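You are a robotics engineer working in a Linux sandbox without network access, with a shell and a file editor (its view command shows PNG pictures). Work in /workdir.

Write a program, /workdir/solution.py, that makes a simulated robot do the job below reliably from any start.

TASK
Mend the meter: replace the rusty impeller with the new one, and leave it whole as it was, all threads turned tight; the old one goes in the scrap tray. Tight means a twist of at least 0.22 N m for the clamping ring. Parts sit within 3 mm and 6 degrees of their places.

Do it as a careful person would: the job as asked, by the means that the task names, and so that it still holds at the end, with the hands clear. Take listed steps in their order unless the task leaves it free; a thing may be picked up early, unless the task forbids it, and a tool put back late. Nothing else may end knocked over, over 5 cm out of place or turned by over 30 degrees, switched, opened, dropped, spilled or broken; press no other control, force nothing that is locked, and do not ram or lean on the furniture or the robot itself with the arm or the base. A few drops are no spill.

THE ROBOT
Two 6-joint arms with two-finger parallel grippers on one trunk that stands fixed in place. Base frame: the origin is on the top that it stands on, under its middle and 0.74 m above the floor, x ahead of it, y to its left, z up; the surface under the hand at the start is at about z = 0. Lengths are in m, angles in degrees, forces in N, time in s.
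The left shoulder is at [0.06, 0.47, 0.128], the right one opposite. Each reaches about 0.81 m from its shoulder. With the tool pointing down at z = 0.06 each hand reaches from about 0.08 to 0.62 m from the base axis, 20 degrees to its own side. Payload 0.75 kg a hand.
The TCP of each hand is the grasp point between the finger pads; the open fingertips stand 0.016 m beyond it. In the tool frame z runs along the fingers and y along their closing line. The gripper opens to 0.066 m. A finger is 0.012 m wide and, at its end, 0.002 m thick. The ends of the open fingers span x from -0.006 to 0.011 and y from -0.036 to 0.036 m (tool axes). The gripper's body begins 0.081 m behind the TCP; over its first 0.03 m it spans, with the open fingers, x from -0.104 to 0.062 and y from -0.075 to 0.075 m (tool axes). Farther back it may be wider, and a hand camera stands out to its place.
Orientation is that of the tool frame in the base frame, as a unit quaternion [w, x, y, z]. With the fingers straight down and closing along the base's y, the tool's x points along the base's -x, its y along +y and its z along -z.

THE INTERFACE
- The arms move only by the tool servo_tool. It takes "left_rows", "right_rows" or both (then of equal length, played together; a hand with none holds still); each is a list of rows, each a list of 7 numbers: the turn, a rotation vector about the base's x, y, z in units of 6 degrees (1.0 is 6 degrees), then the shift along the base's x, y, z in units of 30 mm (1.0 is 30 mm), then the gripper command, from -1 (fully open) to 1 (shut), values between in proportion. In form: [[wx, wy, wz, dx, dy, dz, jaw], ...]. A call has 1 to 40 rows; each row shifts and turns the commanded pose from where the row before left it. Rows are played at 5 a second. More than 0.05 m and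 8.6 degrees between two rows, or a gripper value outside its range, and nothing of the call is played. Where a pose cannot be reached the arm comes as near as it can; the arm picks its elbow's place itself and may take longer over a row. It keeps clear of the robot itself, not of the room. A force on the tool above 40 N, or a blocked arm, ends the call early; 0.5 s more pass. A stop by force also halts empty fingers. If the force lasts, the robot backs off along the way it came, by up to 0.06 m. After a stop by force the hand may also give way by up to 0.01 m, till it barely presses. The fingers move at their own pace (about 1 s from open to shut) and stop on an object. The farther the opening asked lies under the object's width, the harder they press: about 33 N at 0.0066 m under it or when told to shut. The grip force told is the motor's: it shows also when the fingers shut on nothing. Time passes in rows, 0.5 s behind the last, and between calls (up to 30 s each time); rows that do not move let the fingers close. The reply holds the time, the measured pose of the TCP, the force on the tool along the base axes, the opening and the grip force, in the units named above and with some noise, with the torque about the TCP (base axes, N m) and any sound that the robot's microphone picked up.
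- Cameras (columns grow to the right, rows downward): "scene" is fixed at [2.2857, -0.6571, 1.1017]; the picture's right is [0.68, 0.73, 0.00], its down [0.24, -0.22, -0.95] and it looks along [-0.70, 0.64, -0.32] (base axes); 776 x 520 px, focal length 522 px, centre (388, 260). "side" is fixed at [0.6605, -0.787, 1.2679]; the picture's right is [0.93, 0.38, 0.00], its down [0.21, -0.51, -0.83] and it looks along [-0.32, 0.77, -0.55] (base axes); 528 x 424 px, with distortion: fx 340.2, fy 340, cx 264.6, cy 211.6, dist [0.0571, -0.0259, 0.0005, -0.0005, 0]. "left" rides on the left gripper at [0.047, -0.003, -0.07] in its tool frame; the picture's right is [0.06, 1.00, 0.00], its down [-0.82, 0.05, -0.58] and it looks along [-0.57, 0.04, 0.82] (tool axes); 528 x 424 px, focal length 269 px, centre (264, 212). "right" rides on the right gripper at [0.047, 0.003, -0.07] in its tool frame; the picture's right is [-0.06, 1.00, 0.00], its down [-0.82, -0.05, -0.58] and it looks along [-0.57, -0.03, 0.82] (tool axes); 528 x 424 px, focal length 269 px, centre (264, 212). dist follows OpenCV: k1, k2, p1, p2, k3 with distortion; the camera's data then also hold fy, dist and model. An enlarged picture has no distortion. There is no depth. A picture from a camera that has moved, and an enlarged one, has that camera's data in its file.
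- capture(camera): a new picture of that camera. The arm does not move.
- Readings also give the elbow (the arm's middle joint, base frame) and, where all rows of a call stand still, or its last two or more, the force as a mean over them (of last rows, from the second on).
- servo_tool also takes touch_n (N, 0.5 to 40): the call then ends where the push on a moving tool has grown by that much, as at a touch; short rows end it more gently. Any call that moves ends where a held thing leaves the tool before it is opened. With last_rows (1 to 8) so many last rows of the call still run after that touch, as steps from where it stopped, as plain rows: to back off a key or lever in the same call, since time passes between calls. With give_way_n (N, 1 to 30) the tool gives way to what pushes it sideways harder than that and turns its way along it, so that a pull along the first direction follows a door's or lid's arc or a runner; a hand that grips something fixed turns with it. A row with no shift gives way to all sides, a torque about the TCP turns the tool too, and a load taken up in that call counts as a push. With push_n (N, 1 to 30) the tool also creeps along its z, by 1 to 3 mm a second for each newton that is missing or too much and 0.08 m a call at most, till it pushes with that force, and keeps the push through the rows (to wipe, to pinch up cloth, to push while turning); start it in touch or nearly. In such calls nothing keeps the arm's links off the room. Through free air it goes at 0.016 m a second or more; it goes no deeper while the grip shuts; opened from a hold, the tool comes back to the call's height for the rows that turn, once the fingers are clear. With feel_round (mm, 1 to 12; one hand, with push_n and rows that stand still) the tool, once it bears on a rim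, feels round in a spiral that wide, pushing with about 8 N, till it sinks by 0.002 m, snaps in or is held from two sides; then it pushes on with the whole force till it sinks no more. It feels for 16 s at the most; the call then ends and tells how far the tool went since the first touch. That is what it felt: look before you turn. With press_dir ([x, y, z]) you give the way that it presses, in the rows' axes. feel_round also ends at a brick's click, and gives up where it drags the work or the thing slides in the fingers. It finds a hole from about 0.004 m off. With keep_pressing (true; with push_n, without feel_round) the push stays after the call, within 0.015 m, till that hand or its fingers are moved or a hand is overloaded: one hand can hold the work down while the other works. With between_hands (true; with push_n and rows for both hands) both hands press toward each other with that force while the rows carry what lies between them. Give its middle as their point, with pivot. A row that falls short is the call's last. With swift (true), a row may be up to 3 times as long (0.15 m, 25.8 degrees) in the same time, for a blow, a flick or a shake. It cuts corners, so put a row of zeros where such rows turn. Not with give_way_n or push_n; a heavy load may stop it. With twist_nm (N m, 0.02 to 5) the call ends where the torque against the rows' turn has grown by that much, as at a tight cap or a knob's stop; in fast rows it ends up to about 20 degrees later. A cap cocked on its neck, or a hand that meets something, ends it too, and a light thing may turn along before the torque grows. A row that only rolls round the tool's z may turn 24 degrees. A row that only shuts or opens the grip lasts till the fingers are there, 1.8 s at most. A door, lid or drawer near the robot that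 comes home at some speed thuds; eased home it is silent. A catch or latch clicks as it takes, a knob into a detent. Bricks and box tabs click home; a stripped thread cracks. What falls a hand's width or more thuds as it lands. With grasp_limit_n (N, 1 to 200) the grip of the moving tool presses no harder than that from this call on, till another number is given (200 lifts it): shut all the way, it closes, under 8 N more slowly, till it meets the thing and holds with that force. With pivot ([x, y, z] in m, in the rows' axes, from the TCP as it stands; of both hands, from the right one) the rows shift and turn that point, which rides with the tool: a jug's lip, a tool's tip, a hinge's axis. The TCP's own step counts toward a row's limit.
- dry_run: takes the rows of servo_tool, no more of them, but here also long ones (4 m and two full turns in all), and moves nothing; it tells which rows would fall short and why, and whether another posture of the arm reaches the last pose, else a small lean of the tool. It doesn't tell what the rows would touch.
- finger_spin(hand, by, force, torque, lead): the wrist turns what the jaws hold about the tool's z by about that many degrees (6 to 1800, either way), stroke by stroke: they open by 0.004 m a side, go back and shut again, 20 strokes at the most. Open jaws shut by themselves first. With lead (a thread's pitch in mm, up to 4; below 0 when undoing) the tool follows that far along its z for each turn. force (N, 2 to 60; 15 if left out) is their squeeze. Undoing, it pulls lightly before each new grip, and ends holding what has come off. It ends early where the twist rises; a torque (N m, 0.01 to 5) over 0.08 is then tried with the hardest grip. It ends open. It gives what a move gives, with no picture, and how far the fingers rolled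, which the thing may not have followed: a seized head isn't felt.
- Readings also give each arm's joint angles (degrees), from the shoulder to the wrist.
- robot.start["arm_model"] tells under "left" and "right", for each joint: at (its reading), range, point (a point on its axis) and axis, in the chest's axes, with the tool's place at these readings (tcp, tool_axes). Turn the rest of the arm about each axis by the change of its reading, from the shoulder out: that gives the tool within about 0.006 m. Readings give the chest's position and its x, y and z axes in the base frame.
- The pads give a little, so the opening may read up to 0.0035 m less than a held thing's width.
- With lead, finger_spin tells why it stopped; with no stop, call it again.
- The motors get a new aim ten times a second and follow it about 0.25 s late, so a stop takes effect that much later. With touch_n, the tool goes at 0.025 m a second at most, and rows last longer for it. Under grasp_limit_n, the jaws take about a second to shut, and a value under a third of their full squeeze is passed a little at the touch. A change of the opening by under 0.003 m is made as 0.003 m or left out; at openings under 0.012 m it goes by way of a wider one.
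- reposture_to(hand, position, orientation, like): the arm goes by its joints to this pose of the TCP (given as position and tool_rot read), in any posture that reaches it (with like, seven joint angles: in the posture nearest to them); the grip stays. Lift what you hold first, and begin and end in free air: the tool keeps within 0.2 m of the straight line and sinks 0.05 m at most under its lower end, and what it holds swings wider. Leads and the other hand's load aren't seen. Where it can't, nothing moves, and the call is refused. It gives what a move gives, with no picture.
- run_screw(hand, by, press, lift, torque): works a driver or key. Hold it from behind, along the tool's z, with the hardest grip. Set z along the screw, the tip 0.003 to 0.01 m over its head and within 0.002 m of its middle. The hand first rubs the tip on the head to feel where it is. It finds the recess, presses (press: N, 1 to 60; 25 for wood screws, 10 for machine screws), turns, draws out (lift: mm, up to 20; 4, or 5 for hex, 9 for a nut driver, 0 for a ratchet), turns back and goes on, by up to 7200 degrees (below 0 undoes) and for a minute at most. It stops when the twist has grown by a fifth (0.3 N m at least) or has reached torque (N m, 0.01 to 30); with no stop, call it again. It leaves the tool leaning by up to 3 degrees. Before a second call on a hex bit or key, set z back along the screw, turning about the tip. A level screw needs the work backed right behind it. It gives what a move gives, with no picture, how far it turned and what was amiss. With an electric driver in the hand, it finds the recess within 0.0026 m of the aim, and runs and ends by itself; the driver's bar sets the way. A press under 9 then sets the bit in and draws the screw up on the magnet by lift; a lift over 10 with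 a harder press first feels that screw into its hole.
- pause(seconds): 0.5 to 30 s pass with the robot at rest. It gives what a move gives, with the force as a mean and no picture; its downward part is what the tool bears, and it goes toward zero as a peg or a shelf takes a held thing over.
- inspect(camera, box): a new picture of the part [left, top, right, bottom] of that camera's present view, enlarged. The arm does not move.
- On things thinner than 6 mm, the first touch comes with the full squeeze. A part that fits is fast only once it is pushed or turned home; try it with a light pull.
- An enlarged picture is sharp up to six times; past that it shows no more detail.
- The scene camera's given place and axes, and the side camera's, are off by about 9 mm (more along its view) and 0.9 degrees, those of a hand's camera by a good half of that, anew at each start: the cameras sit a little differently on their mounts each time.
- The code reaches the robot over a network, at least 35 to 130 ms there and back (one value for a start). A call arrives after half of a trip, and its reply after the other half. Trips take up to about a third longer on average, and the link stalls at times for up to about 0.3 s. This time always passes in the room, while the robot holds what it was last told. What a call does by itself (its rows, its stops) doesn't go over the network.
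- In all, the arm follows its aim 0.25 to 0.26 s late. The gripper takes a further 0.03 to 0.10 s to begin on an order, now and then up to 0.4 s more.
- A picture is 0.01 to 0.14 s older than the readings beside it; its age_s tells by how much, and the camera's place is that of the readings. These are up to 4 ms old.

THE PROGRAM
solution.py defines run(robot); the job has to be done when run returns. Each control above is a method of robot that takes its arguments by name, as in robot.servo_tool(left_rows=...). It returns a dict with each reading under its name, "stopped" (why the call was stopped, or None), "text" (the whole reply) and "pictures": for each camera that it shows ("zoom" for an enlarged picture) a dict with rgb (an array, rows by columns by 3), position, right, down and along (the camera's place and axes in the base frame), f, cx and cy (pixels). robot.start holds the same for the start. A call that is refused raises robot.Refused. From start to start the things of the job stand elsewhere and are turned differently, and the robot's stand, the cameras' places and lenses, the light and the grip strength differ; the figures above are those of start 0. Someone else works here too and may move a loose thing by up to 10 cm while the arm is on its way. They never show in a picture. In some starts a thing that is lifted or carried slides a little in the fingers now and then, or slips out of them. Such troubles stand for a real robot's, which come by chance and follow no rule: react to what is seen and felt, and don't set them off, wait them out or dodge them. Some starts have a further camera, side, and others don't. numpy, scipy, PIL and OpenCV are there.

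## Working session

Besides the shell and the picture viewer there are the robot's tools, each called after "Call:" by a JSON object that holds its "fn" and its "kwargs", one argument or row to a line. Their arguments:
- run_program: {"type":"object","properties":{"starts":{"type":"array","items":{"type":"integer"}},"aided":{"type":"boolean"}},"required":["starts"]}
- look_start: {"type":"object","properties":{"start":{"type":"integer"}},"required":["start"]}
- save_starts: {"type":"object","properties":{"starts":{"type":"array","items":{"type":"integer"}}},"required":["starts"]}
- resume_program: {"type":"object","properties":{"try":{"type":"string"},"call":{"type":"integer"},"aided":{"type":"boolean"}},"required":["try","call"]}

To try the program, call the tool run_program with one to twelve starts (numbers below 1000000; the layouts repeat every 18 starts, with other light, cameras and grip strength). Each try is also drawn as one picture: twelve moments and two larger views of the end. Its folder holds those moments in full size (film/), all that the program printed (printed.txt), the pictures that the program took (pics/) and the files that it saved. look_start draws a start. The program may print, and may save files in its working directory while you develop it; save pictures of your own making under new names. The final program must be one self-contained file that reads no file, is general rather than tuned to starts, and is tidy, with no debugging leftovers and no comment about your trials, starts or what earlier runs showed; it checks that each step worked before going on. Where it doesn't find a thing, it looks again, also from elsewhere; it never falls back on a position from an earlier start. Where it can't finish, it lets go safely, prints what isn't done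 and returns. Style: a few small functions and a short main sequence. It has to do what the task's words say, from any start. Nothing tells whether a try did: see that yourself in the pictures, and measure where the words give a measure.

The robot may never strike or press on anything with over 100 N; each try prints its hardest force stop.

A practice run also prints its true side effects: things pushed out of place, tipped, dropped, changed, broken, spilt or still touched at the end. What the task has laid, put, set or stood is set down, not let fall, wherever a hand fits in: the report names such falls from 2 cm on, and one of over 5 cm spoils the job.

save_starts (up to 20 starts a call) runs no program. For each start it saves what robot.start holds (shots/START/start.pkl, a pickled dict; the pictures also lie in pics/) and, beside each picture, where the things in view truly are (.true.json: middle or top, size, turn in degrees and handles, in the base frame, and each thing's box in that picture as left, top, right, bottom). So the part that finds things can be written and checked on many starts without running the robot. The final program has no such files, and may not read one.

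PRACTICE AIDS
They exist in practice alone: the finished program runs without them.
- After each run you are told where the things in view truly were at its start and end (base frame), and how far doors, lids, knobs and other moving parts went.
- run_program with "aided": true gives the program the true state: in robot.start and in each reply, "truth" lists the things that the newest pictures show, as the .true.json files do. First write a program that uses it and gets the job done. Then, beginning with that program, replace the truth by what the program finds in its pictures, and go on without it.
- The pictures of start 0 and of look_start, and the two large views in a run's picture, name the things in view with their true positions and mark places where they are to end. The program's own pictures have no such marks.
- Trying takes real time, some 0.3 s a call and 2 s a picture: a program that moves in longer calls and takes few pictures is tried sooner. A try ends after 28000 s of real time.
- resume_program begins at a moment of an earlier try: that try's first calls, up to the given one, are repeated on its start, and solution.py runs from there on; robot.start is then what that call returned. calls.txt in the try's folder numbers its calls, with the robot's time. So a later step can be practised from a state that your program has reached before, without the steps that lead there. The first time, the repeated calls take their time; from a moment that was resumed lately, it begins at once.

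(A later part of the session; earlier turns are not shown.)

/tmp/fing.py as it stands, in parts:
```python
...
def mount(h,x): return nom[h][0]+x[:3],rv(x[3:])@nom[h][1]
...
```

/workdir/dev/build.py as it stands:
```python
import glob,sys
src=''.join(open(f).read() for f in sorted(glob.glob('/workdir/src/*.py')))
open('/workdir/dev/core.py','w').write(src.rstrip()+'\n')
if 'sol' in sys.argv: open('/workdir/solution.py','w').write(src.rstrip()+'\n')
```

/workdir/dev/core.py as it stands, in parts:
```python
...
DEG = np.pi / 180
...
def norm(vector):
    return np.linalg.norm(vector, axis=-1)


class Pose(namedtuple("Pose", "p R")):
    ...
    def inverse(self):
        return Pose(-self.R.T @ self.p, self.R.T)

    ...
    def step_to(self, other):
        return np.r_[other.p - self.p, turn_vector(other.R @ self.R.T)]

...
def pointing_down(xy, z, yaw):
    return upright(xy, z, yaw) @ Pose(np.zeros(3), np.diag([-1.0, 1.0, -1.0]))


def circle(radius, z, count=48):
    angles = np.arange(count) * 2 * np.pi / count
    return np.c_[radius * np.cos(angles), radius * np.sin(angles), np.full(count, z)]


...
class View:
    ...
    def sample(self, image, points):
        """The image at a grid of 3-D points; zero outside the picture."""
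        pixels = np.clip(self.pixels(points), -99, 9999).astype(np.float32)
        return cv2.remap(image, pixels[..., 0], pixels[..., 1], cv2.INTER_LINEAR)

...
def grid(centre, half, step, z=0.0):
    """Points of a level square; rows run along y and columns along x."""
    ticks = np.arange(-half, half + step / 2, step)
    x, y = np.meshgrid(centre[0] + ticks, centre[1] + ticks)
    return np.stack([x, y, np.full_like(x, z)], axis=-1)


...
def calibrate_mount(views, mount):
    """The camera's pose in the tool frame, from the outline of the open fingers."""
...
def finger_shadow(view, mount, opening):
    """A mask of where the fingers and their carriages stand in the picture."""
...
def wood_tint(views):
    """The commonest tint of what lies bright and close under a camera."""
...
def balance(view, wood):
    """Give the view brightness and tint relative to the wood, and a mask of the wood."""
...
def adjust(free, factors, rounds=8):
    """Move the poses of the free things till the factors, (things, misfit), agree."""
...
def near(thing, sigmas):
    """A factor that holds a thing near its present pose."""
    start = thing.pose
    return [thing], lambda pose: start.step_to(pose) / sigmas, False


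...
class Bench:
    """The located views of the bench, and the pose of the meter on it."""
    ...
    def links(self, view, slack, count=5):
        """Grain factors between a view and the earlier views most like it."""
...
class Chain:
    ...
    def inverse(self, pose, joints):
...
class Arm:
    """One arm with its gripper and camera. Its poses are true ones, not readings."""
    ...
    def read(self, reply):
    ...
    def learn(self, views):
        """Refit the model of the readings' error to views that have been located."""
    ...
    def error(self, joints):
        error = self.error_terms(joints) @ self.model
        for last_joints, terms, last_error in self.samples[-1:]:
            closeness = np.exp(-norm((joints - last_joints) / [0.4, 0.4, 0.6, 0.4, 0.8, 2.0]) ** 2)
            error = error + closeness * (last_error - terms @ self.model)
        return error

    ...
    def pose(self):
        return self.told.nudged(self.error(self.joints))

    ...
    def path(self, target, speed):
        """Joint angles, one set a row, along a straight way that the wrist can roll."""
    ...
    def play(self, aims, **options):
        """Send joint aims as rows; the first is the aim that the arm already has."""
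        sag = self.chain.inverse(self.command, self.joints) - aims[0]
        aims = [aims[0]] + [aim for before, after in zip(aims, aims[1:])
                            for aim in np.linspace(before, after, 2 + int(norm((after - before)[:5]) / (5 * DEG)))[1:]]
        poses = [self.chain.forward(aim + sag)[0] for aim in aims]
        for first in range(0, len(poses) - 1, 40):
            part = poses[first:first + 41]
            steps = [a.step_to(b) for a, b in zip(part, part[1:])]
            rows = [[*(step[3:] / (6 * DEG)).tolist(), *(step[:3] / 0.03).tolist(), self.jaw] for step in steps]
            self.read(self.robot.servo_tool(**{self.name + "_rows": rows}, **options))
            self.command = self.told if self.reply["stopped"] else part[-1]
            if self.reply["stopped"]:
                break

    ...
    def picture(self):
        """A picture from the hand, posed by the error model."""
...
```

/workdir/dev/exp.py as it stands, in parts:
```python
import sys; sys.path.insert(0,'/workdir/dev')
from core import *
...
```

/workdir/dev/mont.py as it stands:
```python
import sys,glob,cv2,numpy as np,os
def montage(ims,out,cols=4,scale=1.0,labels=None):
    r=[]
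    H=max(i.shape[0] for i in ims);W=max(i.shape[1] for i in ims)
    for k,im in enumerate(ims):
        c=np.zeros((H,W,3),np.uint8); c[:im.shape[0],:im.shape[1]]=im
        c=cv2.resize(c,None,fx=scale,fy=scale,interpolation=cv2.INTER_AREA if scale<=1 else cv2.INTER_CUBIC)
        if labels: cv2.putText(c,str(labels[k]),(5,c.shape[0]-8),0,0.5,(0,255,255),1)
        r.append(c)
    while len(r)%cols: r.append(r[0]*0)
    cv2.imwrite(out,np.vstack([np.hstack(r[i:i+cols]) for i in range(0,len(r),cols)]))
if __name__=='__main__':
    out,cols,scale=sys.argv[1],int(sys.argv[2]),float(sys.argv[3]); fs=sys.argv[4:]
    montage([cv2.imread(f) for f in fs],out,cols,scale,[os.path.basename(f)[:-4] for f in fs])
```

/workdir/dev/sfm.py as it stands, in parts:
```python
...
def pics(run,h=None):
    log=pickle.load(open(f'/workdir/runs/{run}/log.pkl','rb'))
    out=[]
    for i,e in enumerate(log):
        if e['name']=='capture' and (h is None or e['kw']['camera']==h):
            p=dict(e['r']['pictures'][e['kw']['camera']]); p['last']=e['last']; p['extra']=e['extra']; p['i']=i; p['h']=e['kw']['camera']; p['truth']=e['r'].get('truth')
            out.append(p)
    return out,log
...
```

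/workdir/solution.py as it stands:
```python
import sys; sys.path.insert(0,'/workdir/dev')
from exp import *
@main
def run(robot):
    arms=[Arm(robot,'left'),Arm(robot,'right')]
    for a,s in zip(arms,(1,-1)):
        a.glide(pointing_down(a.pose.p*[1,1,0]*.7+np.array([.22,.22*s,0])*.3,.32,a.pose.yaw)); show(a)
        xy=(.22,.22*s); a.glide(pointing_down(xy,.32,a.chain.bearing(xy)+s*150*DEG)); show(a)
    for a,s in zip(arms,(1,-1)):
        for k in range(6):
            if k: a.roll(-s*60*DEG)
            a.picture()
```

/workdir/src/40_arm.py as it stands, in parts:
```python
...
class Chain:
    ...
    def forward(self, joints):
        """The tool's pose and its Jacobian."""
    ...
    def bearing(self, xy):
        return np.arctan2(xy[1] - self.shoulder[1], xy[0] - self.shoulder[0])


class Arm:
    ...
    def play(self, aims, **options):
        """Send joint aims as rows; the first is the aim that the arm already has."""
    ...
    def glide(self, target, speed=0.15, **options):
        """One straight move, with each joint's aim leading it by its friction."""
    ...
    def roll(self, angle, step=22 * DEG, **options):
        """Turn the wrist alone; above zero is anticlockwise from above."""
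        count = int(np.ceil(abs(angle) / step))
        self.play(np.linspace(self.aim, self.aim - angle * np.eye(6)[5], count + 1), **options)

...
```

Call:
{"fn": "run_program", "kwargs": {
  "starts": [0,2,5,6,8,9,10,11,13,14,16,17],
  "aided": true
}}

```text
start 0: the program ran to its end; ended at 19 s after 26 calls; force stops 0; side effects: none; picture: runs/019_start0/film.png
truly, at the start (base frame, m): new impeller middle [0.141, -0.167, 0.025], turned 99.0 degrees; meter register middle [0.245, 0.0, 0.087], turned 90.0 degrees; meter hood middle [0.245, 0.0, 0.077], turned 90.0 degrees; scrap top [0.02, 0.14, 0.004], turned 90.0 degrees; scrap tray middle [0.02, 0.14, 0.015], turned 90.0 degrees
truly, at the end (base frame, m): new impeller middle [0.141, -0.167, 0.025], turned 99.0 degrees; meter register middle [0.245, 0.0, 0.087], turned 90.0 degrees; meter hood middle [0.245, 0.0, 0.077], turned 90.0 degrees; scrap top [0.02, 0.14, 0.004], turned 90.0 degrees; scrap tray middle [0.02, 0.14, 0.015], turned 90.0 degrees

start 2: the program ran to its end; ended at 21 s after 26 calls; force stops 0; side effects: none; picture: runs/019_start2/film.png
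truly, at the start (base frame, m): new impeller middle [0.15, -0.16, 0.025], turned 50.0 degrees; meter register middle [0.244, 0.032, 0.087], turned 135.0 degrees; meter hood middle [0.244, 0.032, 0.077], turned 135.0 degrees; scrap top [0.151, -0.028, 0.004], turned 135.0 degrees; scrap tray middle [0.151, -0.028, 0.015], turned 135.0 degrees
truly, at the end (base frame, m): new impeller middle [0.15, -0.16, 0.025], turned 50.0 degrees; meter register middle [0.244, 0.032, 0.087], turned 135.0 degrees; meter hood middle [0.244, 0.032, 0.077], turned 135.0 degrees; scrap top [0.151, -0.028, 0.004], turned 135.0 degrees; scrap tray middle [0.151, -0.028, 0.015], turned 135.0 degrees; water meter leaflet middle [-0.114, -0.154, 0.133], turned 141.0 degrees

start 5: the program ran to its end; ended at 22 s after 26 calls; force stops 0; side effects: none; picture: runs/019_start5/film.png
truly, at the start (base frame, m): new impeller middle [0.067, -0.067, 0.025], turned 90.0 degrees; meter register middle [0.173, -0.103, 0.087], turned 45.0 degrees; meter hood middle [0.173, -0.103, 0.077], turned 45.0 degrees; scrap top [0.113, 0.156, 0.004], turned 45.0 degrees
truly, at the end (base frame, m): new impeller middle [0.067, -0.067, 0.025], turned 90.0 degrees; meter register middle [0.173, -0.103, 0.087], turned 45.0 degrees; meter hood middle [0.173, -0.103, 0.077], turned 45.0 degrees; scrap top [0.113, 0.156, 0.004], turned 45.0 degrees; scrap tray middle [0.113, 0.156, 0.015], turned 45.0 degrees

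start 6: the program ran to its end; ended at 23 s after 26 calls; force stops 0; side effects: none; picture: runs/019_start6/film.png
truly, at the start (base frame, m): new impeller middle [0.124, -0.029, 0.025], turned 13.0 degrees; meter register middle [0.245, 0.05, 0.087], turned 90.0 degrees; meter hood middle [0.245, 0.05, 0.077], turned 90.0 degrees; scrap top [0.02, 0.19, 0.004], turned 90.0 degrees; scrap tray middle [0.02, 0.19, 0.015], turned 90.0 degrees
truly, at the end (base frame, m): new impeller middle [0.124, -0.029, 0.025], turned 13.0 degrees; meter register middle [0.245, 0.05, 0.087], turned 90.0 degrees; meter hood middle [0.245, 0.05, 0.077], turned 90.0 degrees; scrap top [0.02, 0.19, 0.004], turned 90.0 degrees; scrap tray middle [0.02, 0.19, 0.015], turned 90.0 degrees

start 8: the program ran to its end; ended at 20 s after 26 calls; force stops 0; side effects: none; picture: runs/019_start8/film.png
truly, at the start (base frame, m): new impeller middle [0.146, -0.039, 0.025], turned -76.0 degrees; meter register middle [0.18, -0.244, 0.087], turned -45.0 degrees; meter hood middle [0.18, -0.244, 0.077], turned -45.0 degrees; scrap top [0.438, -0.184, 0.004], turned -45.0 degrees; scrap tray middle [0.438, -0.184, 0.015], turned -45.0 degrees
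truly, at the end (base frame, m): new impeller middle [0.146, -0.039, 0.025], turned -76.0 degrees; meter register middle [0.18, -0.244, 0.087], turned -45.0 degrees; meter hood middle [0.18, -0.244, 0.077], turned -45.0 degrees; scrap top [0.438, -0.184, 0.004], turned -45.0 degrees; scrap tray middle [0.438, -0.184, 0.015], turned -45.0 degrees; water meter leaflet middle [0.481, 0.036, 0.133], turned -49.0 degrees

start 9: the program ran to its end; ended at 21 s after 26 calls; force stops 0; side effects: none; picture: runs/019_start9/film.png
truly, at the start (base frame, m): new impeller middle [0.025, -0.224, 0.025], turned -89.0 degrees; meter register middle [0.245, 0.0, 0.087], turned 90.0 degrees; meter hood middle [0.245, 0.0, 0.077], turned 90.0 degrees; scrap top [0.02, 0.14, 0.004], turned 90.0 degrees; scrap tray middle [0.02, 0.14, 0.015], turned 90.0 degrees
truly, at the end (base frame, m): new impeller middle [0.025, -0.224, 0.025], turned -89.0 degrees; meter register middle [0.245, 0.0, 0.087], turned 90.0 degrees; meter hood middle [0.245, 0.0, 0.077], turned 90.0 degrees; scrap top [0.02, 0.14, 0.004], turned 90.0 degrees; scrap tray middle [0.02, 0.14, 0.015], turned 90.0 degrees

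start 10: the program ran to its end; ended at 23 s after 26 calls; force stops 0; side effects: none; picture: runs/019_start10/film.png
truly, at the start (base frame, m): new impeller middle [0.366, 0.035, 0.025], turned -153.0 degrees; meter register middle [0.245, 0.05, 0.087], turned 90.0 degrees; meter hood middle [0.245, 0.05, 0.077], turned 90.0 degrees; scrap top [0.02, 0.19, 0.004], turned 90.0 degrees; scrap tray middle [0.02, 0.19, 0.015], turned 90.0 degrees
truly, at the end (base frame, m): new impeller middle [0.366, 0.035, 0.025], turned -153.0 degrees; meter register middle [0.245, 0.05, 0.087], turned 90.0 degrees; meter hood middle [0.245, 0.05, 0.077], turned 90.0 degrees; scrap top [0.02, 0.19, 0.004], turned 90.0 degrees; scrap tray middle [0.02, 0.19, 0.015], turned 90.0 degrees

start 11: the program ran to its end; ended at 22 s after 26 calls; force stops 0; side effects: none; picture: runs/019_start11/film.png
truly, at the start (base frame, m): new impeller middle [0.117, 0.008, 0.025], turned 20.0 degrees; meter register middle [0.173, -0.103, 0.087], turned 45.0 degrees; meter hood middle [0.173, -0.103, 0.077], turned 45.0 degrees; scrap top [0.113, 0.156, 0.004], turned 45.0 degrees; scrap tray middle [0.113, 0.156, 0.015], turned 45.0 degrees
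truly, at the end (base frame, m): new impeller middle [0.117, 0.008, 0.025], turned 20.0 degrees; meter register middle [0.173, -0.103, 0.087], turned 45.0 degrees; meter hood middle [0.173, -0.103, 0.077], turned 45.0 degrees; scrap top [0.113, 0.156, 0.004], turned 45.0 degrees; scrap tray middle [0.113, 0.156, 0.015], turned 45.0 degrees

start 13: the program ran to its end; ended at 21 s after 26 calls; force stops 0; side effects: none; picture: runs/019_start13/film.png
truly, at the start (base frame, m): new impeller middle [0.31, 0.193, 0.025], turned -112.0 degrees; meter register middle [0.18, 0.244, 0.087], turned -135.0 degrees; meter hood middle [0.18, 0.244, 0.077], turned -135.0 degrees; scrap top [0.24, -0.014, 0.004], turned -135.0 degrees
truly, at the end (base frame, m): new impeller middle [0.31, 0.193, 0.025], turned -112.0 degrees; meter register middle [0.18, 0.244, 0.087], turned -135.0 degrees; meter hood middle [0.18, 0.244, 0.077], turned -135.0 degrees; scrap top [0.24, -0.014, 0.004], turned -135.0 degrees; scrap tray middle [0.24, -0.014, 0.015], turned -135.0 degrees; water meter leaflet middle [0.485, -0.021, 0.133], turned -134.0 degrees

start 14: the program ran to its end; ended at 21 s after 26 calls; force stops 0; side effects: none; picture: runs/019_start14/film.png
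truly, at the start (base frame, m): new impeller middle [0.136, -0.109, 0.025], turned -7.0 degrees; meter register middle [0.11, -0.244, 0.087], turned -45.0 degrees; meter hood middle [0.11, -0.244, 0.077], turned -45.0 degrees; scrap top [0.368, -0.184, 0.004], turned -45.0 degrees; scrap tray middle [0.368, -0.184, 0.015], turned -45.0 degrees
truly, at the end (base frame, m): new impeller middle [0.136, -0.109, 0.025], turned -7.0 degrees; meter register middle [0.11, -0.244, 0.087], turned -45.0 degrees; meter hood middle [0.11, -0.244, 0.077], turned -45.0 degrees; scrap top [0.368, -0.184, 0.004], turned -45.0 degrees; scrap tray middle [0.368, -0.184, 0.015], turned -45.0 degrees; water meter leaflet middle [0.412, 0.032, 0.133], turned -41.0 degrees

start 16: the program ran to its end; ended at 20 s after 26 calls; force stops 0; side effects: none; picture: runs/019_start16/film.png
truly, at the start (base frame, m): new impeller middle [0.039, -0.191, 0.025], turned 97.0 degrees; meter register middle [0.245, 0.0, 0.087], turned 90.0 degrees; meter hood middle [0.245, 0.0, 0.077], turned 90.0 degrees; scrap tray middle [0.02, 0.14, 0.015], turned 90.0 degrees
truly, at the end (base frame, m): new impeller middle [0.039, -0.191, 0.025], turned 97.0 degrees; meter register middle [0.245, 0.0, 0.087], turned 90.0 degrees; meter hood middle [0.245, 0.0, 0.077], turned 90.0 degrees; scrap top [0.02, 0.14, 0.004], turned 90.0 degrees; scrap tray middle [0.02, 0.14, 0.015], turned 90.0 degrees

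start 17: the program ran to its end; ended at 22 s after 26 calls; force stops 0; side effects: none; picture: runs/019_start17/film.png
truly, at the start (base frame, m): new impeller middle [0.255, 0.152, 0.025], turned 21.0 degrees; meter register middle [0.11, 0.244, 0.087], turned -135.0 degrees; meter hood middle [0.11, 0.244, 0.077], turned -135.0 degrees; scrap top [0.17, -0.014, 0.004], turned -135.0 degrees; water meter leaflet middle [0.462, -0.005, 0.133], turned -136.0 degrees
truly, at the end (base frame, m): new impeller middle [0.255, 0.152, 0.025], turned 21.0 degrees; meter register middle [0.11, 0.244, 0.087], turned -135.0 degrees; meter hood middle [0.11, 0.244, 0.077], turned -135.0 degrees; scrap top [0.17, -0.014, 0.004], turned -135.0 degrees; scrap tray middle [0.17, -0.014, 0.015], turned -135.0 degrees; water meter leaflet middle [0.462, -0.005, 0.133], turned -136.0 degrees
```

```bash
cd /workdir; cat > dev/replay.py <<'EOF'
import sys; sys.path.insert(0,'/workdir/dev')
from core import *
import pickle, time, glob
from mont import montage
np.set_printoptions(precision=4, suppress=True, linewidth=200)
U=np.repeat([1000,57.3],3)
class Replay:
    def __init__(s,run):
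        s.log=pickle.load(open(f'/workdir/runs/{run}/log.pkl','rb')); s.start=s.log[0]['r']; s.i=0
    def capture(s,camera): return s.log[s.i]['r']
    def things(s):
        d={}
        for e in s.log:
            for t in e['r'].get('truth') or []:
                if 'centre' in t: d.setdefault(t['name'],t)
        return d
def survey_views(run,n=12):
    R=Replay(run); arms={h:Arm(R,h) for h in('left','right')}; V={h:[] for h in arms}
    for R.i,e in enumerate(R.log):
        if e['name']=='servo_tool':
            for a in arms.values(): a.read(e['r'])
        if e['name']=='capture' and sum(map(len,V.values()))<n: h=e['kw']['camera']; V[h].append(arms[h].picture())
    return R,list(arms.values()),list(V.values())
EOF
cat > dev/sv1.py <<'EOF'
from replay import *
ims=[];labs=[]
for run in sorted(glob.glob('/workdir/runs/019_*')):
    run=run.split('/')[-1]; R,arms,VV=survey_views(run); B=Bench(); F=[]; t0=time.time(); nl=[]
    for a,V in zip(arms,VV):
        a.wood=wood_tint(V); m=calibrate_mount(V,a.mount)
        for v in V:
            balance(v,a.wood); v.pose=v.pose@a.mount.inverse()@m; v.clear=1-finger_shadow(v,m,.066)
            L=B.links(v,.10); nl.append(len(L)); F+=L+[near(v,np.repeat([.006,.1],3))]
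            if v.grain: B.views.append(v)
        a.mount=m
    V=VV[0]+VV[1]; t1=time.time(); cov=adjust(V,F)
    for a,W in zip(arms,VV): a.learn(W)
    res=[np.median(abs(f[1](*[t.pose for t in f[0]]))) for f in F if f[2]]
    print(run,nl,'res max %.2f'%max(res),'t %.1f %.1f'%(t1-t0,time.time()-t1),[np.round(a.error(a.joints)*U,1) for a in arms],[np.round(a.wood,2) for a in arms])
    P=grid((.15,0),.5,.002); acc=0;W=0
    for v in V:
        w=v.sample(v.clear.astype(np.float32),P)/norm(P-v.pose.p)**6*(((P-v.pose.p)@v.pose.R[:,2])>0)
        acc=acc+v.sample(v.rgb.astype(np.float32),P)*w[...,None]; W=W+w
    im=(acc/(W[...,None]+1e-9)).astype(np.uint8)[...,::-1].copy()
    px=lambda p:(int((p[0]-.15+.5)/.002),int((p[1]+.5)/.002))
    for n,t in R.things().items(): cv2.drawMarker(im,px(t['centre']),(0,255,0),cv2.MARKER_CROSS,8)
    for p in((0,0),(.06,.47),(.06,-.47)): cv2.drawMarker(im,px(p),(255,0,255),cv2.MARKER_CROSS,8)
    for p in((.06,.47),(.06,-.47)): cv2.circle(im,px(p),int(.54/.002),(255,0,255),1)
    ims.append(im[::-1]); labs.append(run)
    pickle.dump((arms[0].mount,arms[1].mount,VV,R.things()),open(f'/workdir/my/{run}.pkl','wb'))
montage(ims,'/workdir/my/mosaics.png',4,1,labs)
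EOF
cd dev; python3 sv1.py
```

```text
019_start0 [0, 1, 2, 3, 4, 5, 0, 1, 2, 5, 4, 5] res max 0.25 t 2.3 0.1 [array([ 0.9,  4.7, -0.1,  1.6,  0.8, -2.3]), array([-0. ,  0.3, -0.1,  1.3,  0.4,  3.4])] [array([ 0.17, -0.29], dtype=float32), array([ 0.17, -0.28], dtype=float32)]
019_start10 [0, 1, 2, 3, 4, 5, 0, 1, 5, 5, 5, 5] res max 0.25 t 2.3 0.1 [array([ 2.3, -5.1,  0.8, -2.5,  0.2, -3.3]), array([ 2.1,  0. ,  0.5, -2.5, -1.2,  3.3])] [array([ 0.19, -0.36], dtype=float32), array([ 0.14, -0.33], dtype=float32)]
019_start11 [0, 1, 2, 3, 4, 5, 0, 1, 2, 5, 4, 5] res max 0.33 t 2.2 0.1 [array([-1.2,  5.5, -1.1,  1.3,  1. , -2. ]), array([ 1.7, -6.1, -1.6, -2.6, -0. , -4.2])] [array([ 0.18, -0.3 ], dtype=float32), array([ 0.15, -0.31], dtype=float32)]
019_start13 [0, 1, 2, 3, 4, 5, 0, 1, 5, 5, 5, 5] res max 0.21 t 2.2 0.1 [array([-1.4, -1.5, -0.5, -3. ,  2.4, -1.8]), array([-6. ,  0.8, -2.4,  1.4,  4.1,  1.2])] [array([ 0.2 , -0.37], dtype=float32), array([ 0.19, -0.36], dtype=float32)]
019_start14 [0, 1, 2, 3, 4, 5, 0, 1, 2, 5, 5, 5] res max 0.33 t 2.2 0.1 [array([-2.5,  5.2, -0.7,  1.9,  1.9,  0.3]), array([-1.9, -2.8, -0.1, -0.3,  1.3,  1. ])] [array([ 0.17, -0.33], dtype=float32), array([ 0.19, -0.35], dtype=float32)]
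019_start16 [0, 1, 2, 3, 4, 5, 0, 1, 5, 5, 5, 5] res max 0.27 t 2.2 0.1 [array([ 1.5, -4.6, -1.7, -2.5, -0.1, -0.5]), array([-2.2,  4. ,  1.1,  1.6,  1.1,  3.6])] [array([ 0.2 , -0.36], dtype=float32), array([ 0.23, -0.35], dtype=float32)]
019_start17 [0, 1, 2, 3, 4, 5, 0, 1, 5, 5, 5, 5] res max 0.33 t 2.2 0.1 [array([ 4.1, -1.8,  1.6,  1.6, -4.7,  1. ]), array([-1.2,  8. ,  1.7,  2.5,  2. , -3. ])] [array([ 0.18, -0.33], dtype=float32), array([ 0.19, -0.35], dtype=float32)]
019_start2 [0, 1, 2, 3, 4, 5, 0, 1, 2, 5, 5, 5] res max 0.30 t 2.2 0.1 [array([ 1.2, -0.7, -0.6, -1.3,  0.8, -3.6]), array([-0.4,  0.3,  0.1, -0.5,  0.7,  0.6])] [array([ 0.21, -0.34], dtype=float32), array([ 0.15, -0.3 ], dtype=float32)]
019_start5 [0, 1, 2, 3, 4, 5, 0, 1, 2, 5, 5, 5] res max 0.25 t 2.2 0.1 [array([-3.1, -5.1,  1.5, -2.7,  2.9,  1. ]), array([ 1. ,  3.7, -0.8,  1.1, -1.9,  3.4])] [array([ 0.17, -0.3 ], dtype=float32), array([ 0.14, -0.27], dtype=float32)]
019_start6 [0, 1, 2, 3, 4, 5, 0, 1, 2, 5, 4, 5] res max 0.31 t 2.2 0.1 [array([-1.9,  3.6, -0.5,  1.3,  0.8,  2.3]), array([ 1.4, -5.1, -1.8, -1.5, -1.1, -0.2])] [array([ 0.19, -0.34], dtype=float32), array([ 0.21, -0.33], dtype=float32)]
019_start8 [0, 1, 2, 3, 4, 5, 0, 1, 2, 5, 5, 5] res max 0.36 t 2.3 0.1 [array([-5.3, -1.4,  0.4,  0.7,  0.4,  6.4]), array([ 1.2,  1.1,  0.4, -0.1, -0.9, -6. ])] [array([ 0.17, -0.32], dtype=float32), array([ 0.16, -0.31], dtype=float32)]
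019_start9 [0, 1, 2, 3, 4, 5, 0, 1, 5, 5, 5, 5] res max 0.36 t 2.4 0.2 [array([ 1.8,  0.1, -0.7,  0.7, -1.2, -0.2]), array([-0.4,  4. ,  1.7,  2.2,  0.7,  2. ])] [array([ 0.17, -0.3 ], dtype=float32), array([ 0.17, -0.31], dtype=float32)]
```

View /workdir/my/mosaics.png

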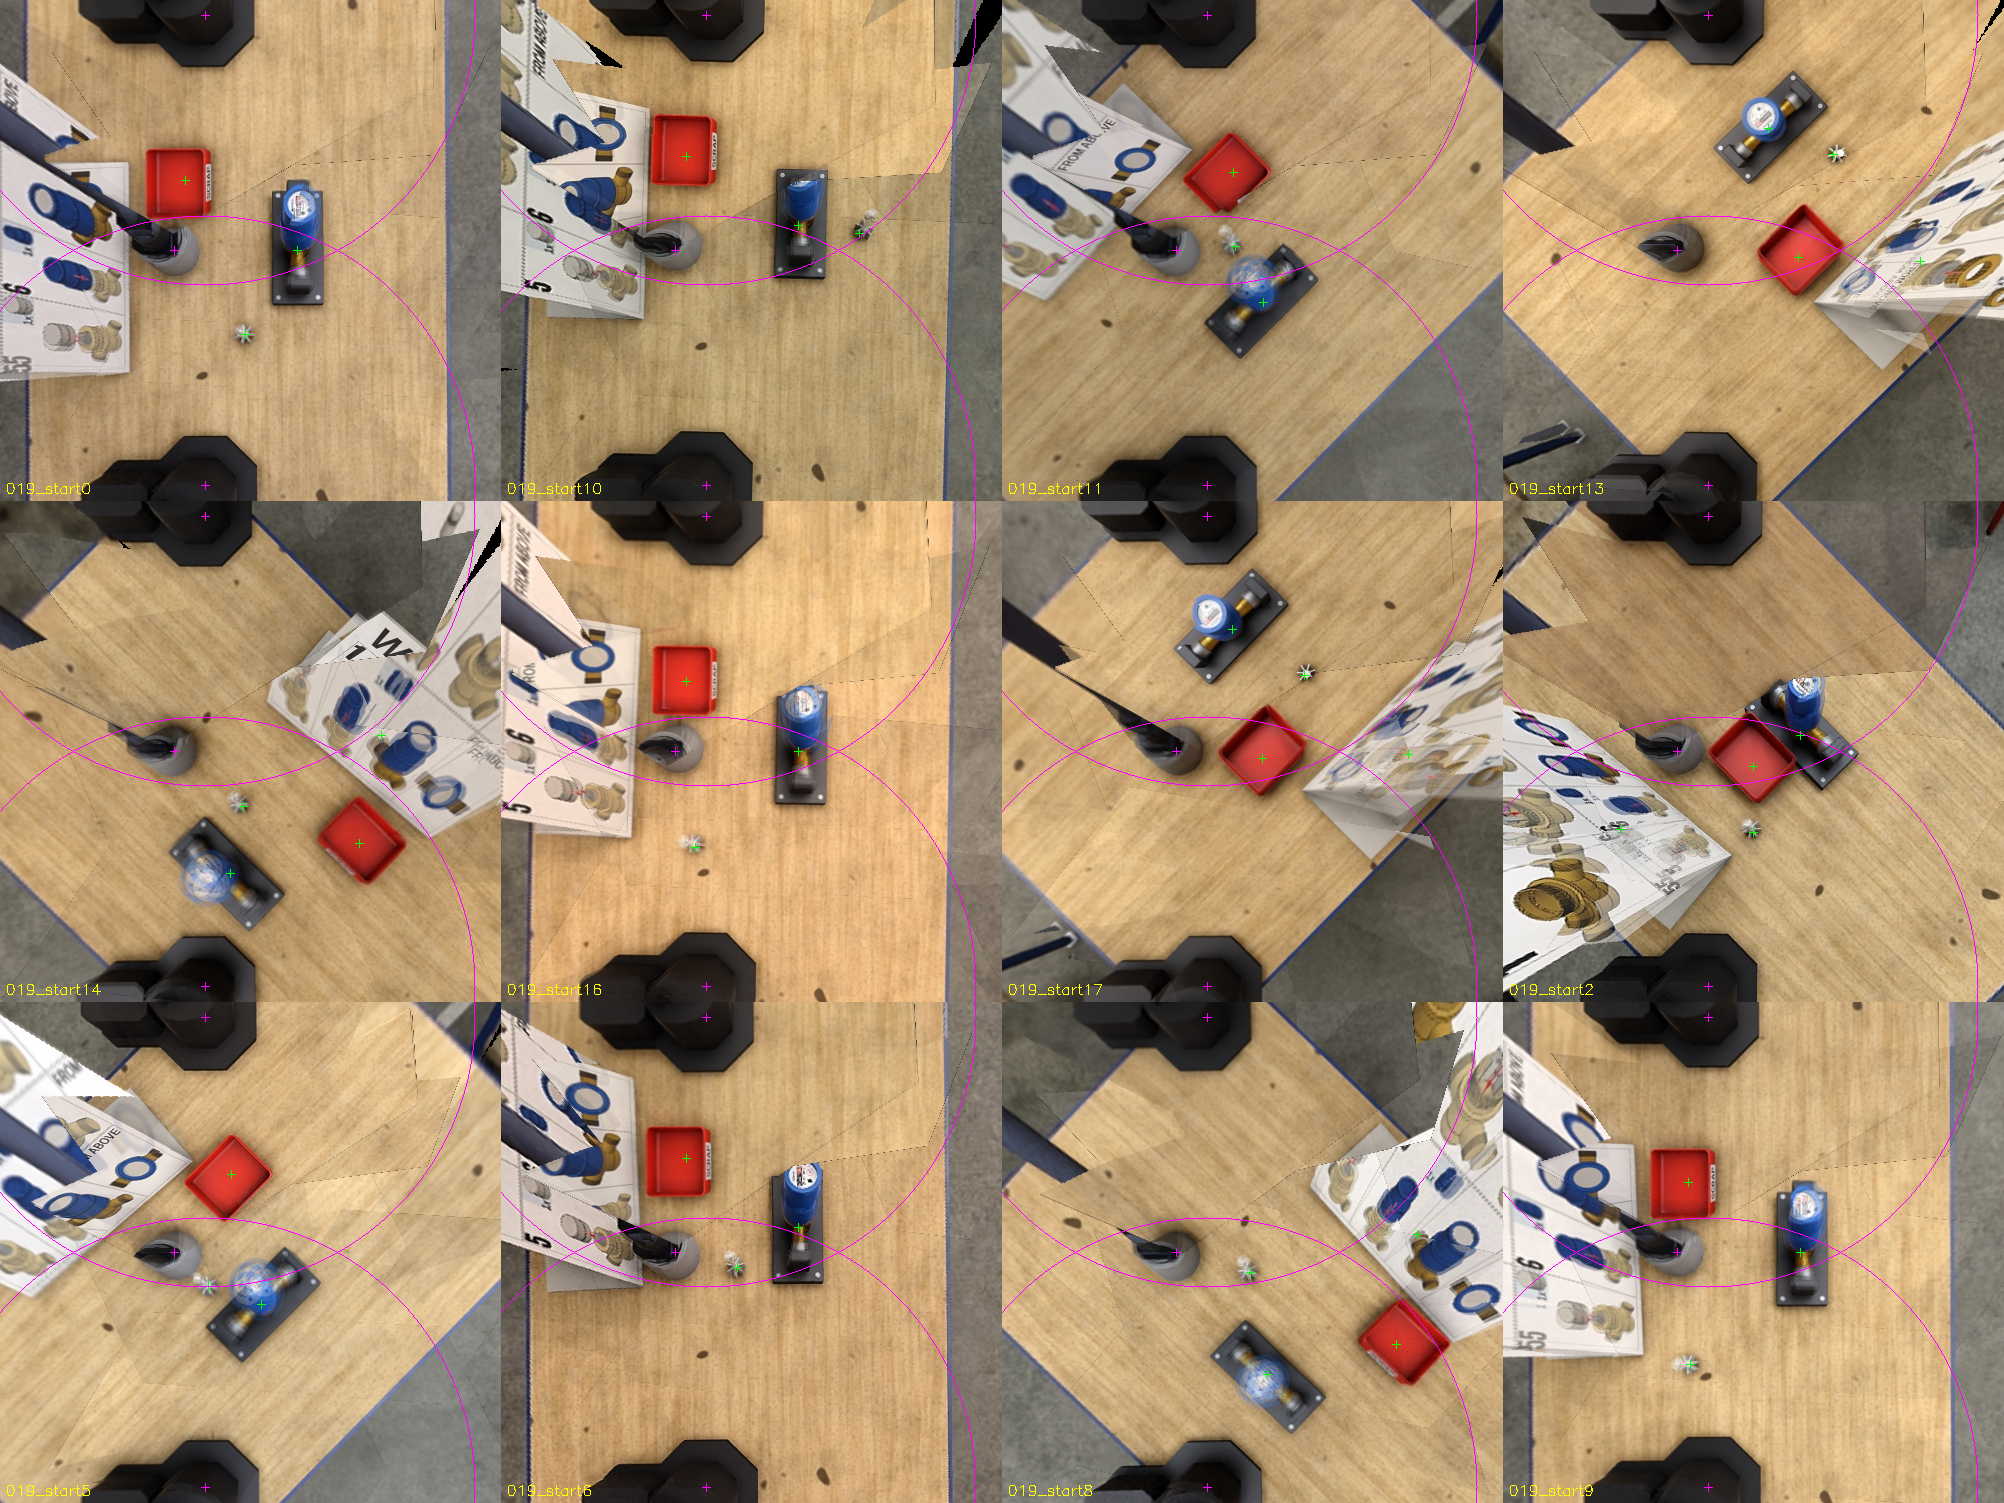

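```bash
cd /workdir/dev; python3 - <<'EOF'
from replay import *
m0,m1,VV,T=pickle.load(open('/workdir/my/019_start10.pkl','rb'))
ims=[]
for v in VV[0]+VV[1]:
    im=v.rgb[...,::-1].copy(); im[v.clear==0,1]=120; ims.append(im)
montage(ims,'/workdir/my/t.png',6,.55)
EOF
```

```text
(no output)
```

View /workdir/my/t.png

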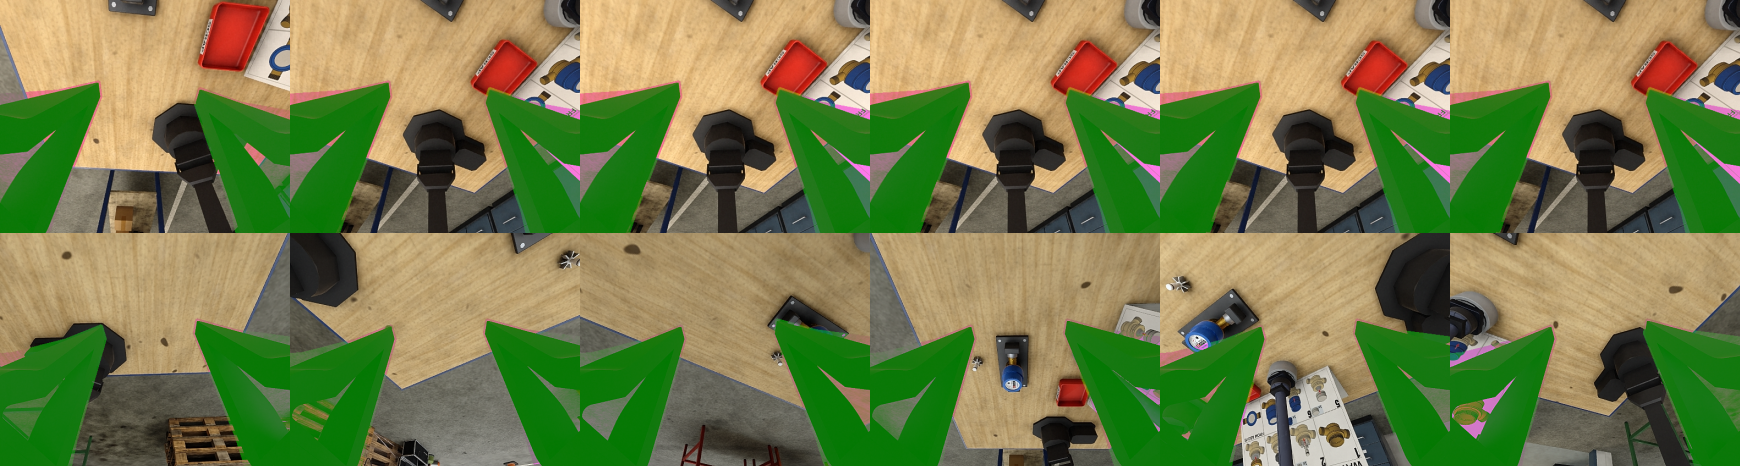

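```bash
cd /workdir; python3 - <<'EOF'
s=open('src/40_arm.py').read()
s=s.replace('''        self.play(np.linspace(self.aim, self.aim - angle * np.eye(6)[5], count + 1), **options)''','''        sense = np.sign(self.chain.forward(self.joints)[1][5, 5])
        self.play(np.linspace(self.aim, self.aim + sense * angle * np.eye(6)[5], count + 1), **options)''')
open('src/40_arm.py','w').write(s)
EOF
python3 dev/build.py; cat >> solution.py <<'EOF'
    a=arms[1]
    a.glide(pointing_down((.22,-.22),.25,a.chain.bearing((.22,-.22))))
    for xy in ((.067,-.067),(.03,-.07),(.09,0)):
      for z in (.05,.13):
        for dy in range(-135,136,45):
            t=pointing_down(xy,z,a.chain.bearing(xy)+dy*DEG); st=a.command.step_to(t)
            r=robot.dry_run(right_rows=[[*(st[3:]/6/DEG).tolist(),*(st[:3]/.03).tolist(),-1]])
            robot.say(xy,z,round(t.yaw/DEG),r['text'][:200].replace('\n',' | '))
EOF
```

```text
(no output)
```

Call:
{"fn": "run_program", "kwargs": {
  "starts": [1,2,5,7,10,12,13,15,17],
  "aided": true
}}

```text
start 1: the program ran to its end; ended at 29 s after 69 calls; force stops 0; side effects: none; picture: runs/020_start1/film.png
truly, at the start (base frame, m): new impeller middle [0.129, -0.061, 0.025], turned -60.0 degrees; meter register middle [0.245, 0.0, 0.087], turned 90.0 degrees; meter hood middle [0.245, 0.0, 0.077], turned 90.0 degrees; scrap top [0.02, 0.14, 0.004], turned 90.0 degrees; scrap tray middle [0.02, 0.14, 0.015], turned 90.0 degrees
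truly, at the end (base frame, m): new impeller middle [0.129, -0.061, 0.025], turned -60.0 degrees; meter register middle [0.245, 0.0, 0.087], turned 90.0 degrees; meter hood middle [0.245, 0.0, 0.077], turned 90.0 degrees; scrap top [0.02, 0.14, 0.004], turned 90.0 degrees; scrap tray middle [0.02, 0.14, 0.015], turned 90.0 degrees; water meter leaflet middle [-0.163, -0.094, 0.133], turned 88.0 degrees

start 2: the program ran to its end; ended at 32 s after 69 calls; force stops 0; side effects: none; picture: runs/020_start2/film.png
truly, at the start (base frame, m): new impeller middle [0.15, -0.16, 0.025], turned 50.0 degrees; meter register middle [0.244, 0.032, 0.087], turned 135.0 degrees; meter hood middle [0.244, 0.032, 0.077], turned 135.0 degrees; scrap top [0.151, -0.028, 0.004], turned 135.0 degrees; scrap tray middle [0.151, -0.028, 0.015], turned 135.0 degrees
truly, at the end (base frame, m): new impeller middle [0.15, -0.16, 0.025], turned 50.0 degrees; meter register middle [0.244, 0.032, 0.087], turned 135.0 degrees; meter hood middle [0.244, 0.032, 0.077], turned 135.0 degrees; scrap top [0.151, -0.028, 0.004], turned 135.0 degrees; scrap tray middle [0.151, -0.028, 0.015], turned 135.0 degrees; water meter leaflet middle [-0.114, -0.154, 0.133], turned 141.0 degrees

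start 5: the program ran to its end; ended at 32 s after 69 calls; force stops 0; side effects: none; picture: runs/020_start5/film.png
truly, at the start (base frame, m): new impeller middle [0.067, -0.067, 0.025], turned 90.0 degrees; meter register middle [0.173, -0.103, 0.087], turned 45.0 degrees; meter hood middle [0.173, -0.103, 0.077], turned 45.0 degrees; scrap top [0.113, 0.156, 0.004], turned 45.0 degrees
truly, at the end (base frame, m): new impeller middle [0.067, -0.067, 0.025], turned 90.0 degrees; meter register middle [0.173, -0.103, 0.087], turned 45.0 degrees; meter hood middle [0.173, -0.103, 0.077], turned 45.0 degrees; scrap top [0.113, 0.156, 0.004], turned 45.0 degrees; scrap tray middle [0.113, 0.156, 0.015], turned 45.0 degrees

start 7: the program ran to its end; ended at 34 s after 69 calls; force stops 0; side effects: none; picture: runs/020_start7/film.png
truly, at the start (base frame, m): new impeller middle [0.141, -0.071, 0.025], turned 142.0 degrees; meter register middle [0.245, 0.0, 0.087], turned 90.0 degrees; meter hood middle [0.245, 0.0, 0.077], turned 90.0 degrees; scrap top [0.02, 0.14, 0.004], turned 90.0 degrees; scrap tray middle [0.02, 0.14, 0.015], turned 90.0 degrees
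truly, at the end (base frame, m): new impeller middle [0.141, -0.071, 0.025], turned 142.0 degrees; meter register middle [0.245, 0.0, 0.087], turned 90.0 degrees; meter hood middle [0.245, 0.0, 0.077], turned 90.0 degrees; scrap top [0.02, 0.14, 0.004], turned 90.0 degrees; scrap tray middle [0.02, 0.14, 0.015], turned 90.0 degrees

start 10: the program ran to its end; ended at 36 s after 69 calls; force stops 0; side effects: none; picture: runs/020_start10/film.png
truly, at the start (base frame, m): new impeller middle [0.366, 0.035, 0.025], turned -153.0 degrees; meter register middle [0.245, 0.05, 0.087], turned 90.0 degrees; meter hood middle [0.245, 0.05, 0.077], turned 90.0 degrees; scrap top [0.02, 0.19, 0.004], turned 90.0 degrees; scrap tray middle [0.02, 0.19, 0.015], turned 90.0 degrees
truly, at the end (base frame, m): new impeller middle [0.366, 0.035, 0.025], turned -153.0 degrees; meter register middle [0.245, 0.05, 0.087], turned 90.0 degrees; meter hood middle [0.245, 0.05, 0.077], turned 90.0 degrees; scrap top [0.02, 0.19, 0.004], turned 90.0 degrees; scrap tray middle [0.02, 0.19, 0.015], turned 90.0 degrees

start 12: the program ran to its end; ended at 31 s after 69 calls; force stops 0; side effects: none; picture: runs/020_start12/film.png
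truly, at the start (base frame, m): new impeller middle [0.126, -0.04, 0.025], turned 89.0 degrees; meter register middle [0.18, -0.244, 0.087], turned -45.0 degrees; meter hood middle [0.18, -0.244, 0.077], turned -45.0 degrees; scrap top [0.438, -0.184, 0.004], turned -45.0 degrees; scrap tray middle [0.438, -0.184, 0.015], turned -45.0 degrees
truly, at the end (base frame, m): new impeller middle [0.126, -0.04, 0.025], turned 89.0 degrees; meter register middle [0.18, -0.244, 0.087], turned -45.0 degrees; meter hood middle [0.18, -0.244, 0.077], turned -45.0 degrees; scrap top [0.438, -0.184, 0.004], turned -45.0 degrees; scrap tray middle [0.438, -0.184, 0.015], turned -45.0 degrees; water meter leaflet middle [0.513, -0.009, 0.133], turned -46.0 degrees

start 13: the program ran to its end; ended at 31 s after 69 calls; force stops 0; side effects: none; picture: runs/020_start13/film.png
truly, at the start (base frame, m): new impeller middle [0.31, 0.193, 0.025], turned -112.0 degrees; meter register middle [0.18, 0.244, 0.087], turned -135.0 degrees; meter hood middle [0.18, 0.244, 0.077], turned -135.0 degrees; scrap top [0.24, -0.014, 0.004], turned -135.0 degrees
truly, at the end (base frame, m): new impeller middle [0.31, 0.193, 0.025], turned -112.0 degrees; meter register middle [0.18, 0.244, 0.087], turned -135.0 degrees; meter hood middle [0.18, 0.244, 0.077], turned -135.0 degrees; scrap top [0.24, -0.014, 0.004], turned -135.0 degrees; scrap tray middle [0.24, -0.014, 0.015], turned -135.0 degrees; water meter leaflet middle [0.485, -0.021, 0.133], turned -134.0 degrees

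start 15: the program ran to its end; ended at 31 s after 69 calls; force stops 0; side effects: none; picture: runs/020_start15/film.png
truly, at the start (base frame, m): new impeller middle [0.095, 0.03, 0.025], turned -147.0 degrees; meter register middle [0.245, 0.0, 0.087], turned 90.0 degrees; meter hood middle [0.245, 0.0, 0.077], turned 90.0 degrees; scrap top [0.02, 0.14, 0.004], turned 90.0 degrees; scrap tray middle [0.02, 0.14, 0.015], turned 90.0 degrees
truly, at the end (base frame, m): new impeller middle [0.095, 0.03, 0.025], turned -147.0 degrees; meter register middle [0.245, 0.0, 0.087], turned 90.0 degrees; meter hood middle [0.245, 0.0, 0.077], turned 90.0 degrees; scrap top [0.02, 0.14, 0.004], turned 90.0 degrees; scrap tray middle [0.02, 0.14, 0.015], turned 90.0 degrees

start 17: the program ran to its end; ended at 33 s after 69 calls; force stops 0; side effects: none; picture: runs/020_start17/film.png
truly, at the start (base frame, m): new impeller middle [0.255, 0.152, 0.025], turned 21.0 degrees; meter register middle [0.11, 0.244, 0.087], turned -135.0 degrees; meter hood middle [0.11, 0.244, 0.077], turned -135.0 degrees; scrap top [0.17, -0.014, 0.004], turned -135.0 degrees; water meter leaflet middle [0.462, -0.005, 0.133], turned -136.0 degrees
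truly, at the end (base frame, m): new impeller middle [0.255, 0.152, 0.025], turned 21.0 degrees; meter register middle [0.11, 0.244, 0.087], turned -135.0 degrees; meter hood middle [0.11, 0.244, 0.077], turned -135.0 degrees; scrap top [0.17, -0.014, 0.004], turned -135.0 degrees; scrap tray middle [0.17, -0.014, 0.015], turned -135.0 degrees; water meter leaflet middle [0.462, -0.005, 0.133], turned -136.0 degrees
```

```bash
cd /workdir; tail -42 runs/020_start5/log.txt | cut -c1-210; cd dev; sed -i 's/019_/020_/' sv1.py; python3 sv1.py | cut -c1-80
```

```text
(0.067, -0.067) 0.05 -46 every row is in reach
(0.067, -0.067) 0.05 -1 every row is in reach
(0.067, -0.067) 0.05 44 every row is in reach
(0.067, -0.067) 0.05 89 every row is in reach
(0.067, -0.067) 0.05 134 right hand would fall short: row 1 (row 1: the arm would meet the robot's body; short by 0.024 m and 6.0 degrees; no clear posture reaches the last pose from here; it does with the tool
(0.067, -0.067) 0.05 179 every row is in reach
(0.067, -0.067) 0.05 -136 every row is in reach
(0.067, -0.067) 0.13 -46 every row is in reach
(0.067, -0.067) 0.13 -1 every row is in reach
(0.067, -0.067) 0.13 44 every row is in reach
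(0.067, -0.067) 0.13 89 every row is in reach
(0.067, -0.067) 0.13 134 every row is in reach
(0.067, -0.067) 0.13 179 every row is in reach
(0.067, -0.067) 0.13 -136 every row is in reach
(0.03, -0.07) 0.05 -41 every row is in reach
(0.03, -0.07) 0.05 4 right hand would fall short: row 1 (row 1: the arm would meet the robot's body; short by 0.023 m and 4.0 degrees; no clear posture reaches the last pose from here)
(0.03, -0.07) 0.05 49 right hand would fall short: row 1 (row 1: the arm would meet the robot's body; short by 0.023 m and 1.0 degrees; no clear posture reaches the last pose from here)
(0.03, -0.07) 0.05 94 every row is in reach
(0.03, -0.07) 0.05 139 right hand would fall short: row 1 (row 1: the arm would meet the robot's body; short by 0.055 m and 14.0 degrees; no clear posture reaches the last pose from here; it does with the tool 
(0.03, -0.07) 0.05 -176 right hand would fall short: row 1 (row 1: the arm would meet the robot's body; short by 0.022 m and 8.0 degrees; no clear posture reaches the last pose from here)
(0.03, -0.07) 0.05 -131 right hand would fall short: row 1 (row 1: the arm would meet the robot's body; short by 0.021 m and 12.0 degrees; no clear posture reaches the last pose from here)
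(0.03, -0.07) 0.13 -41 every row is in reach
(0.03, -0.07) 0.13 4 every row is in reach
(0.03, -0.07) 0.13 49 every row is in reach
(0.03, -0.07) 0.13 94 every row is in reach
(0.03, -0.07) 0.13 139 right hand would fall short: row 1 (row 1: the arm would meet the robot's body; short by 0.031 m and 9.0 degrees; no clear posture reaches the last pose from here; it does with the tool t
(0.03, -0.07) 0.13 -176 every row is in reach
(0.03, -0.07) 0.13 -131 every row is in reach
(0.09, 0) 0.05 -49 every row is in reach
(0.09, 0) 0.05 -4 every row is in reach
(0.09, 0) 0.05 41 every row is in reach
(0.09, 0) 0.05 86 right hand would fall short: row 1 (row 1: the arm would meet the robot's body; short by 0.01 m and 1.0 degrees; no clear posture reaches the last pose from here)
(0.09, 0) 0.05 131 every row is in reach
(0.09, 0) 0.05 176 right hand would fall short: row 1 (row 1: the arm would meet the robot's body; short by 0.036 m and 13.0 degrees; no clear posture reaches the last pose from here; it does with the tool turn
(0.09, 0) 0.05 -139 every row is in reach
(0.09, 0) 0.13 -49 every row is in reach
(0.09, 0) 0.13 -4 every row is in reach
(0.09, 0) 0.13 41 every row is in reach
(0.09, 0) 0.13 86 every row is in reach
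(0.09, 0) 0.13 131 every row is in reach
(0.09, 0) 0.13 176 every row is in reach
(0.09, 0) 0.13 -139 every row is in reach
020_start1 [0, 1, 2, 3, 4, 5, 2, 5, 5, 5, 5, 5] res max 0.27 t 2.7 0.2 [array([-
020_start10 [0, 1, 2, 3, 4, 5, 3, 5, 5, 5, 5, 5] res max 0.20 t 2.7 0.2 [array([
020_start12 [0, 1, 2, 3, 4, 5, 2, 3, 5, 5, 5, 5] res max 0.34 t 2.5 0.2 [array([
020_start13 [0, 1, 2, 3, 4, 5, 3, 4, 5, 5, 5, 5] res max 0.15 t 2.6 0.2 [array([
020_start15 [0, 1, 2, 3, 4, 5, 2, 5, 5, 5, 5, 5] res max 0.30 t 2.5 0.2 [array([
020_start17 [0, 1, 2, 3, 4, 5, 2, 2, 5, 5, 5, 5] res max 0.34 t 2.5 0.2 [array([
020_start2 [0, 1, 2, 3, 4, 5, 2, 5, 5, 5, 5, 5] res max 0.31 t 2.5 0.2 [array([-
020_start5 [0, 1, 2, 3, 4, 5, 2, 5, 5, 5, 5, 5] res max 0.26 t 2.6 0.2 [array([-
020_start7 [0, 1, 2, 3, 4, 5, 2, 5, 5, 5, 5, 5] res max 0.31 t 2.5 0.2 [array([-
```

```bash
cd /workdir; python3 - <<'EOF'
import cv2,sys
sys.path.insert(0,'dev')
from mont import montage
f=lambda n,x,y,r:cv2.resize(cv2.imread(n)[max(0,y-r):y+r,x-r:x+r],(420,420),interpolation=cv2.INTER_CUBIC)
p='runs/012_start0/pics/'
ims=[cv2.resize(cv2.imread(p+'310_zoom.png'),(520,420))[:,50:470],f(p+'318_right.png',275,110,100),f(p+'321_right.png',275,140,100),f(p+'325_right.png',275,140,100),f(p+'336_right.png',275,140,100),f(p+'287_right.png',275,140,100),f(p+'284_right.png',275,140,100),f('runs/011_start0/pics/247_right.png',275,150,100),f('runs/011_start0/pics/257_right.png',270,110,100),f('runs/018_start0/pics/%s'%sorted(__import__('os').listdir('runs/018_start0/pics'))[15].replace('.json','.png'),272,160,160)]
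montage(ims,'my/t.png',5,.8)
EOF
```

```text
(no output)
```

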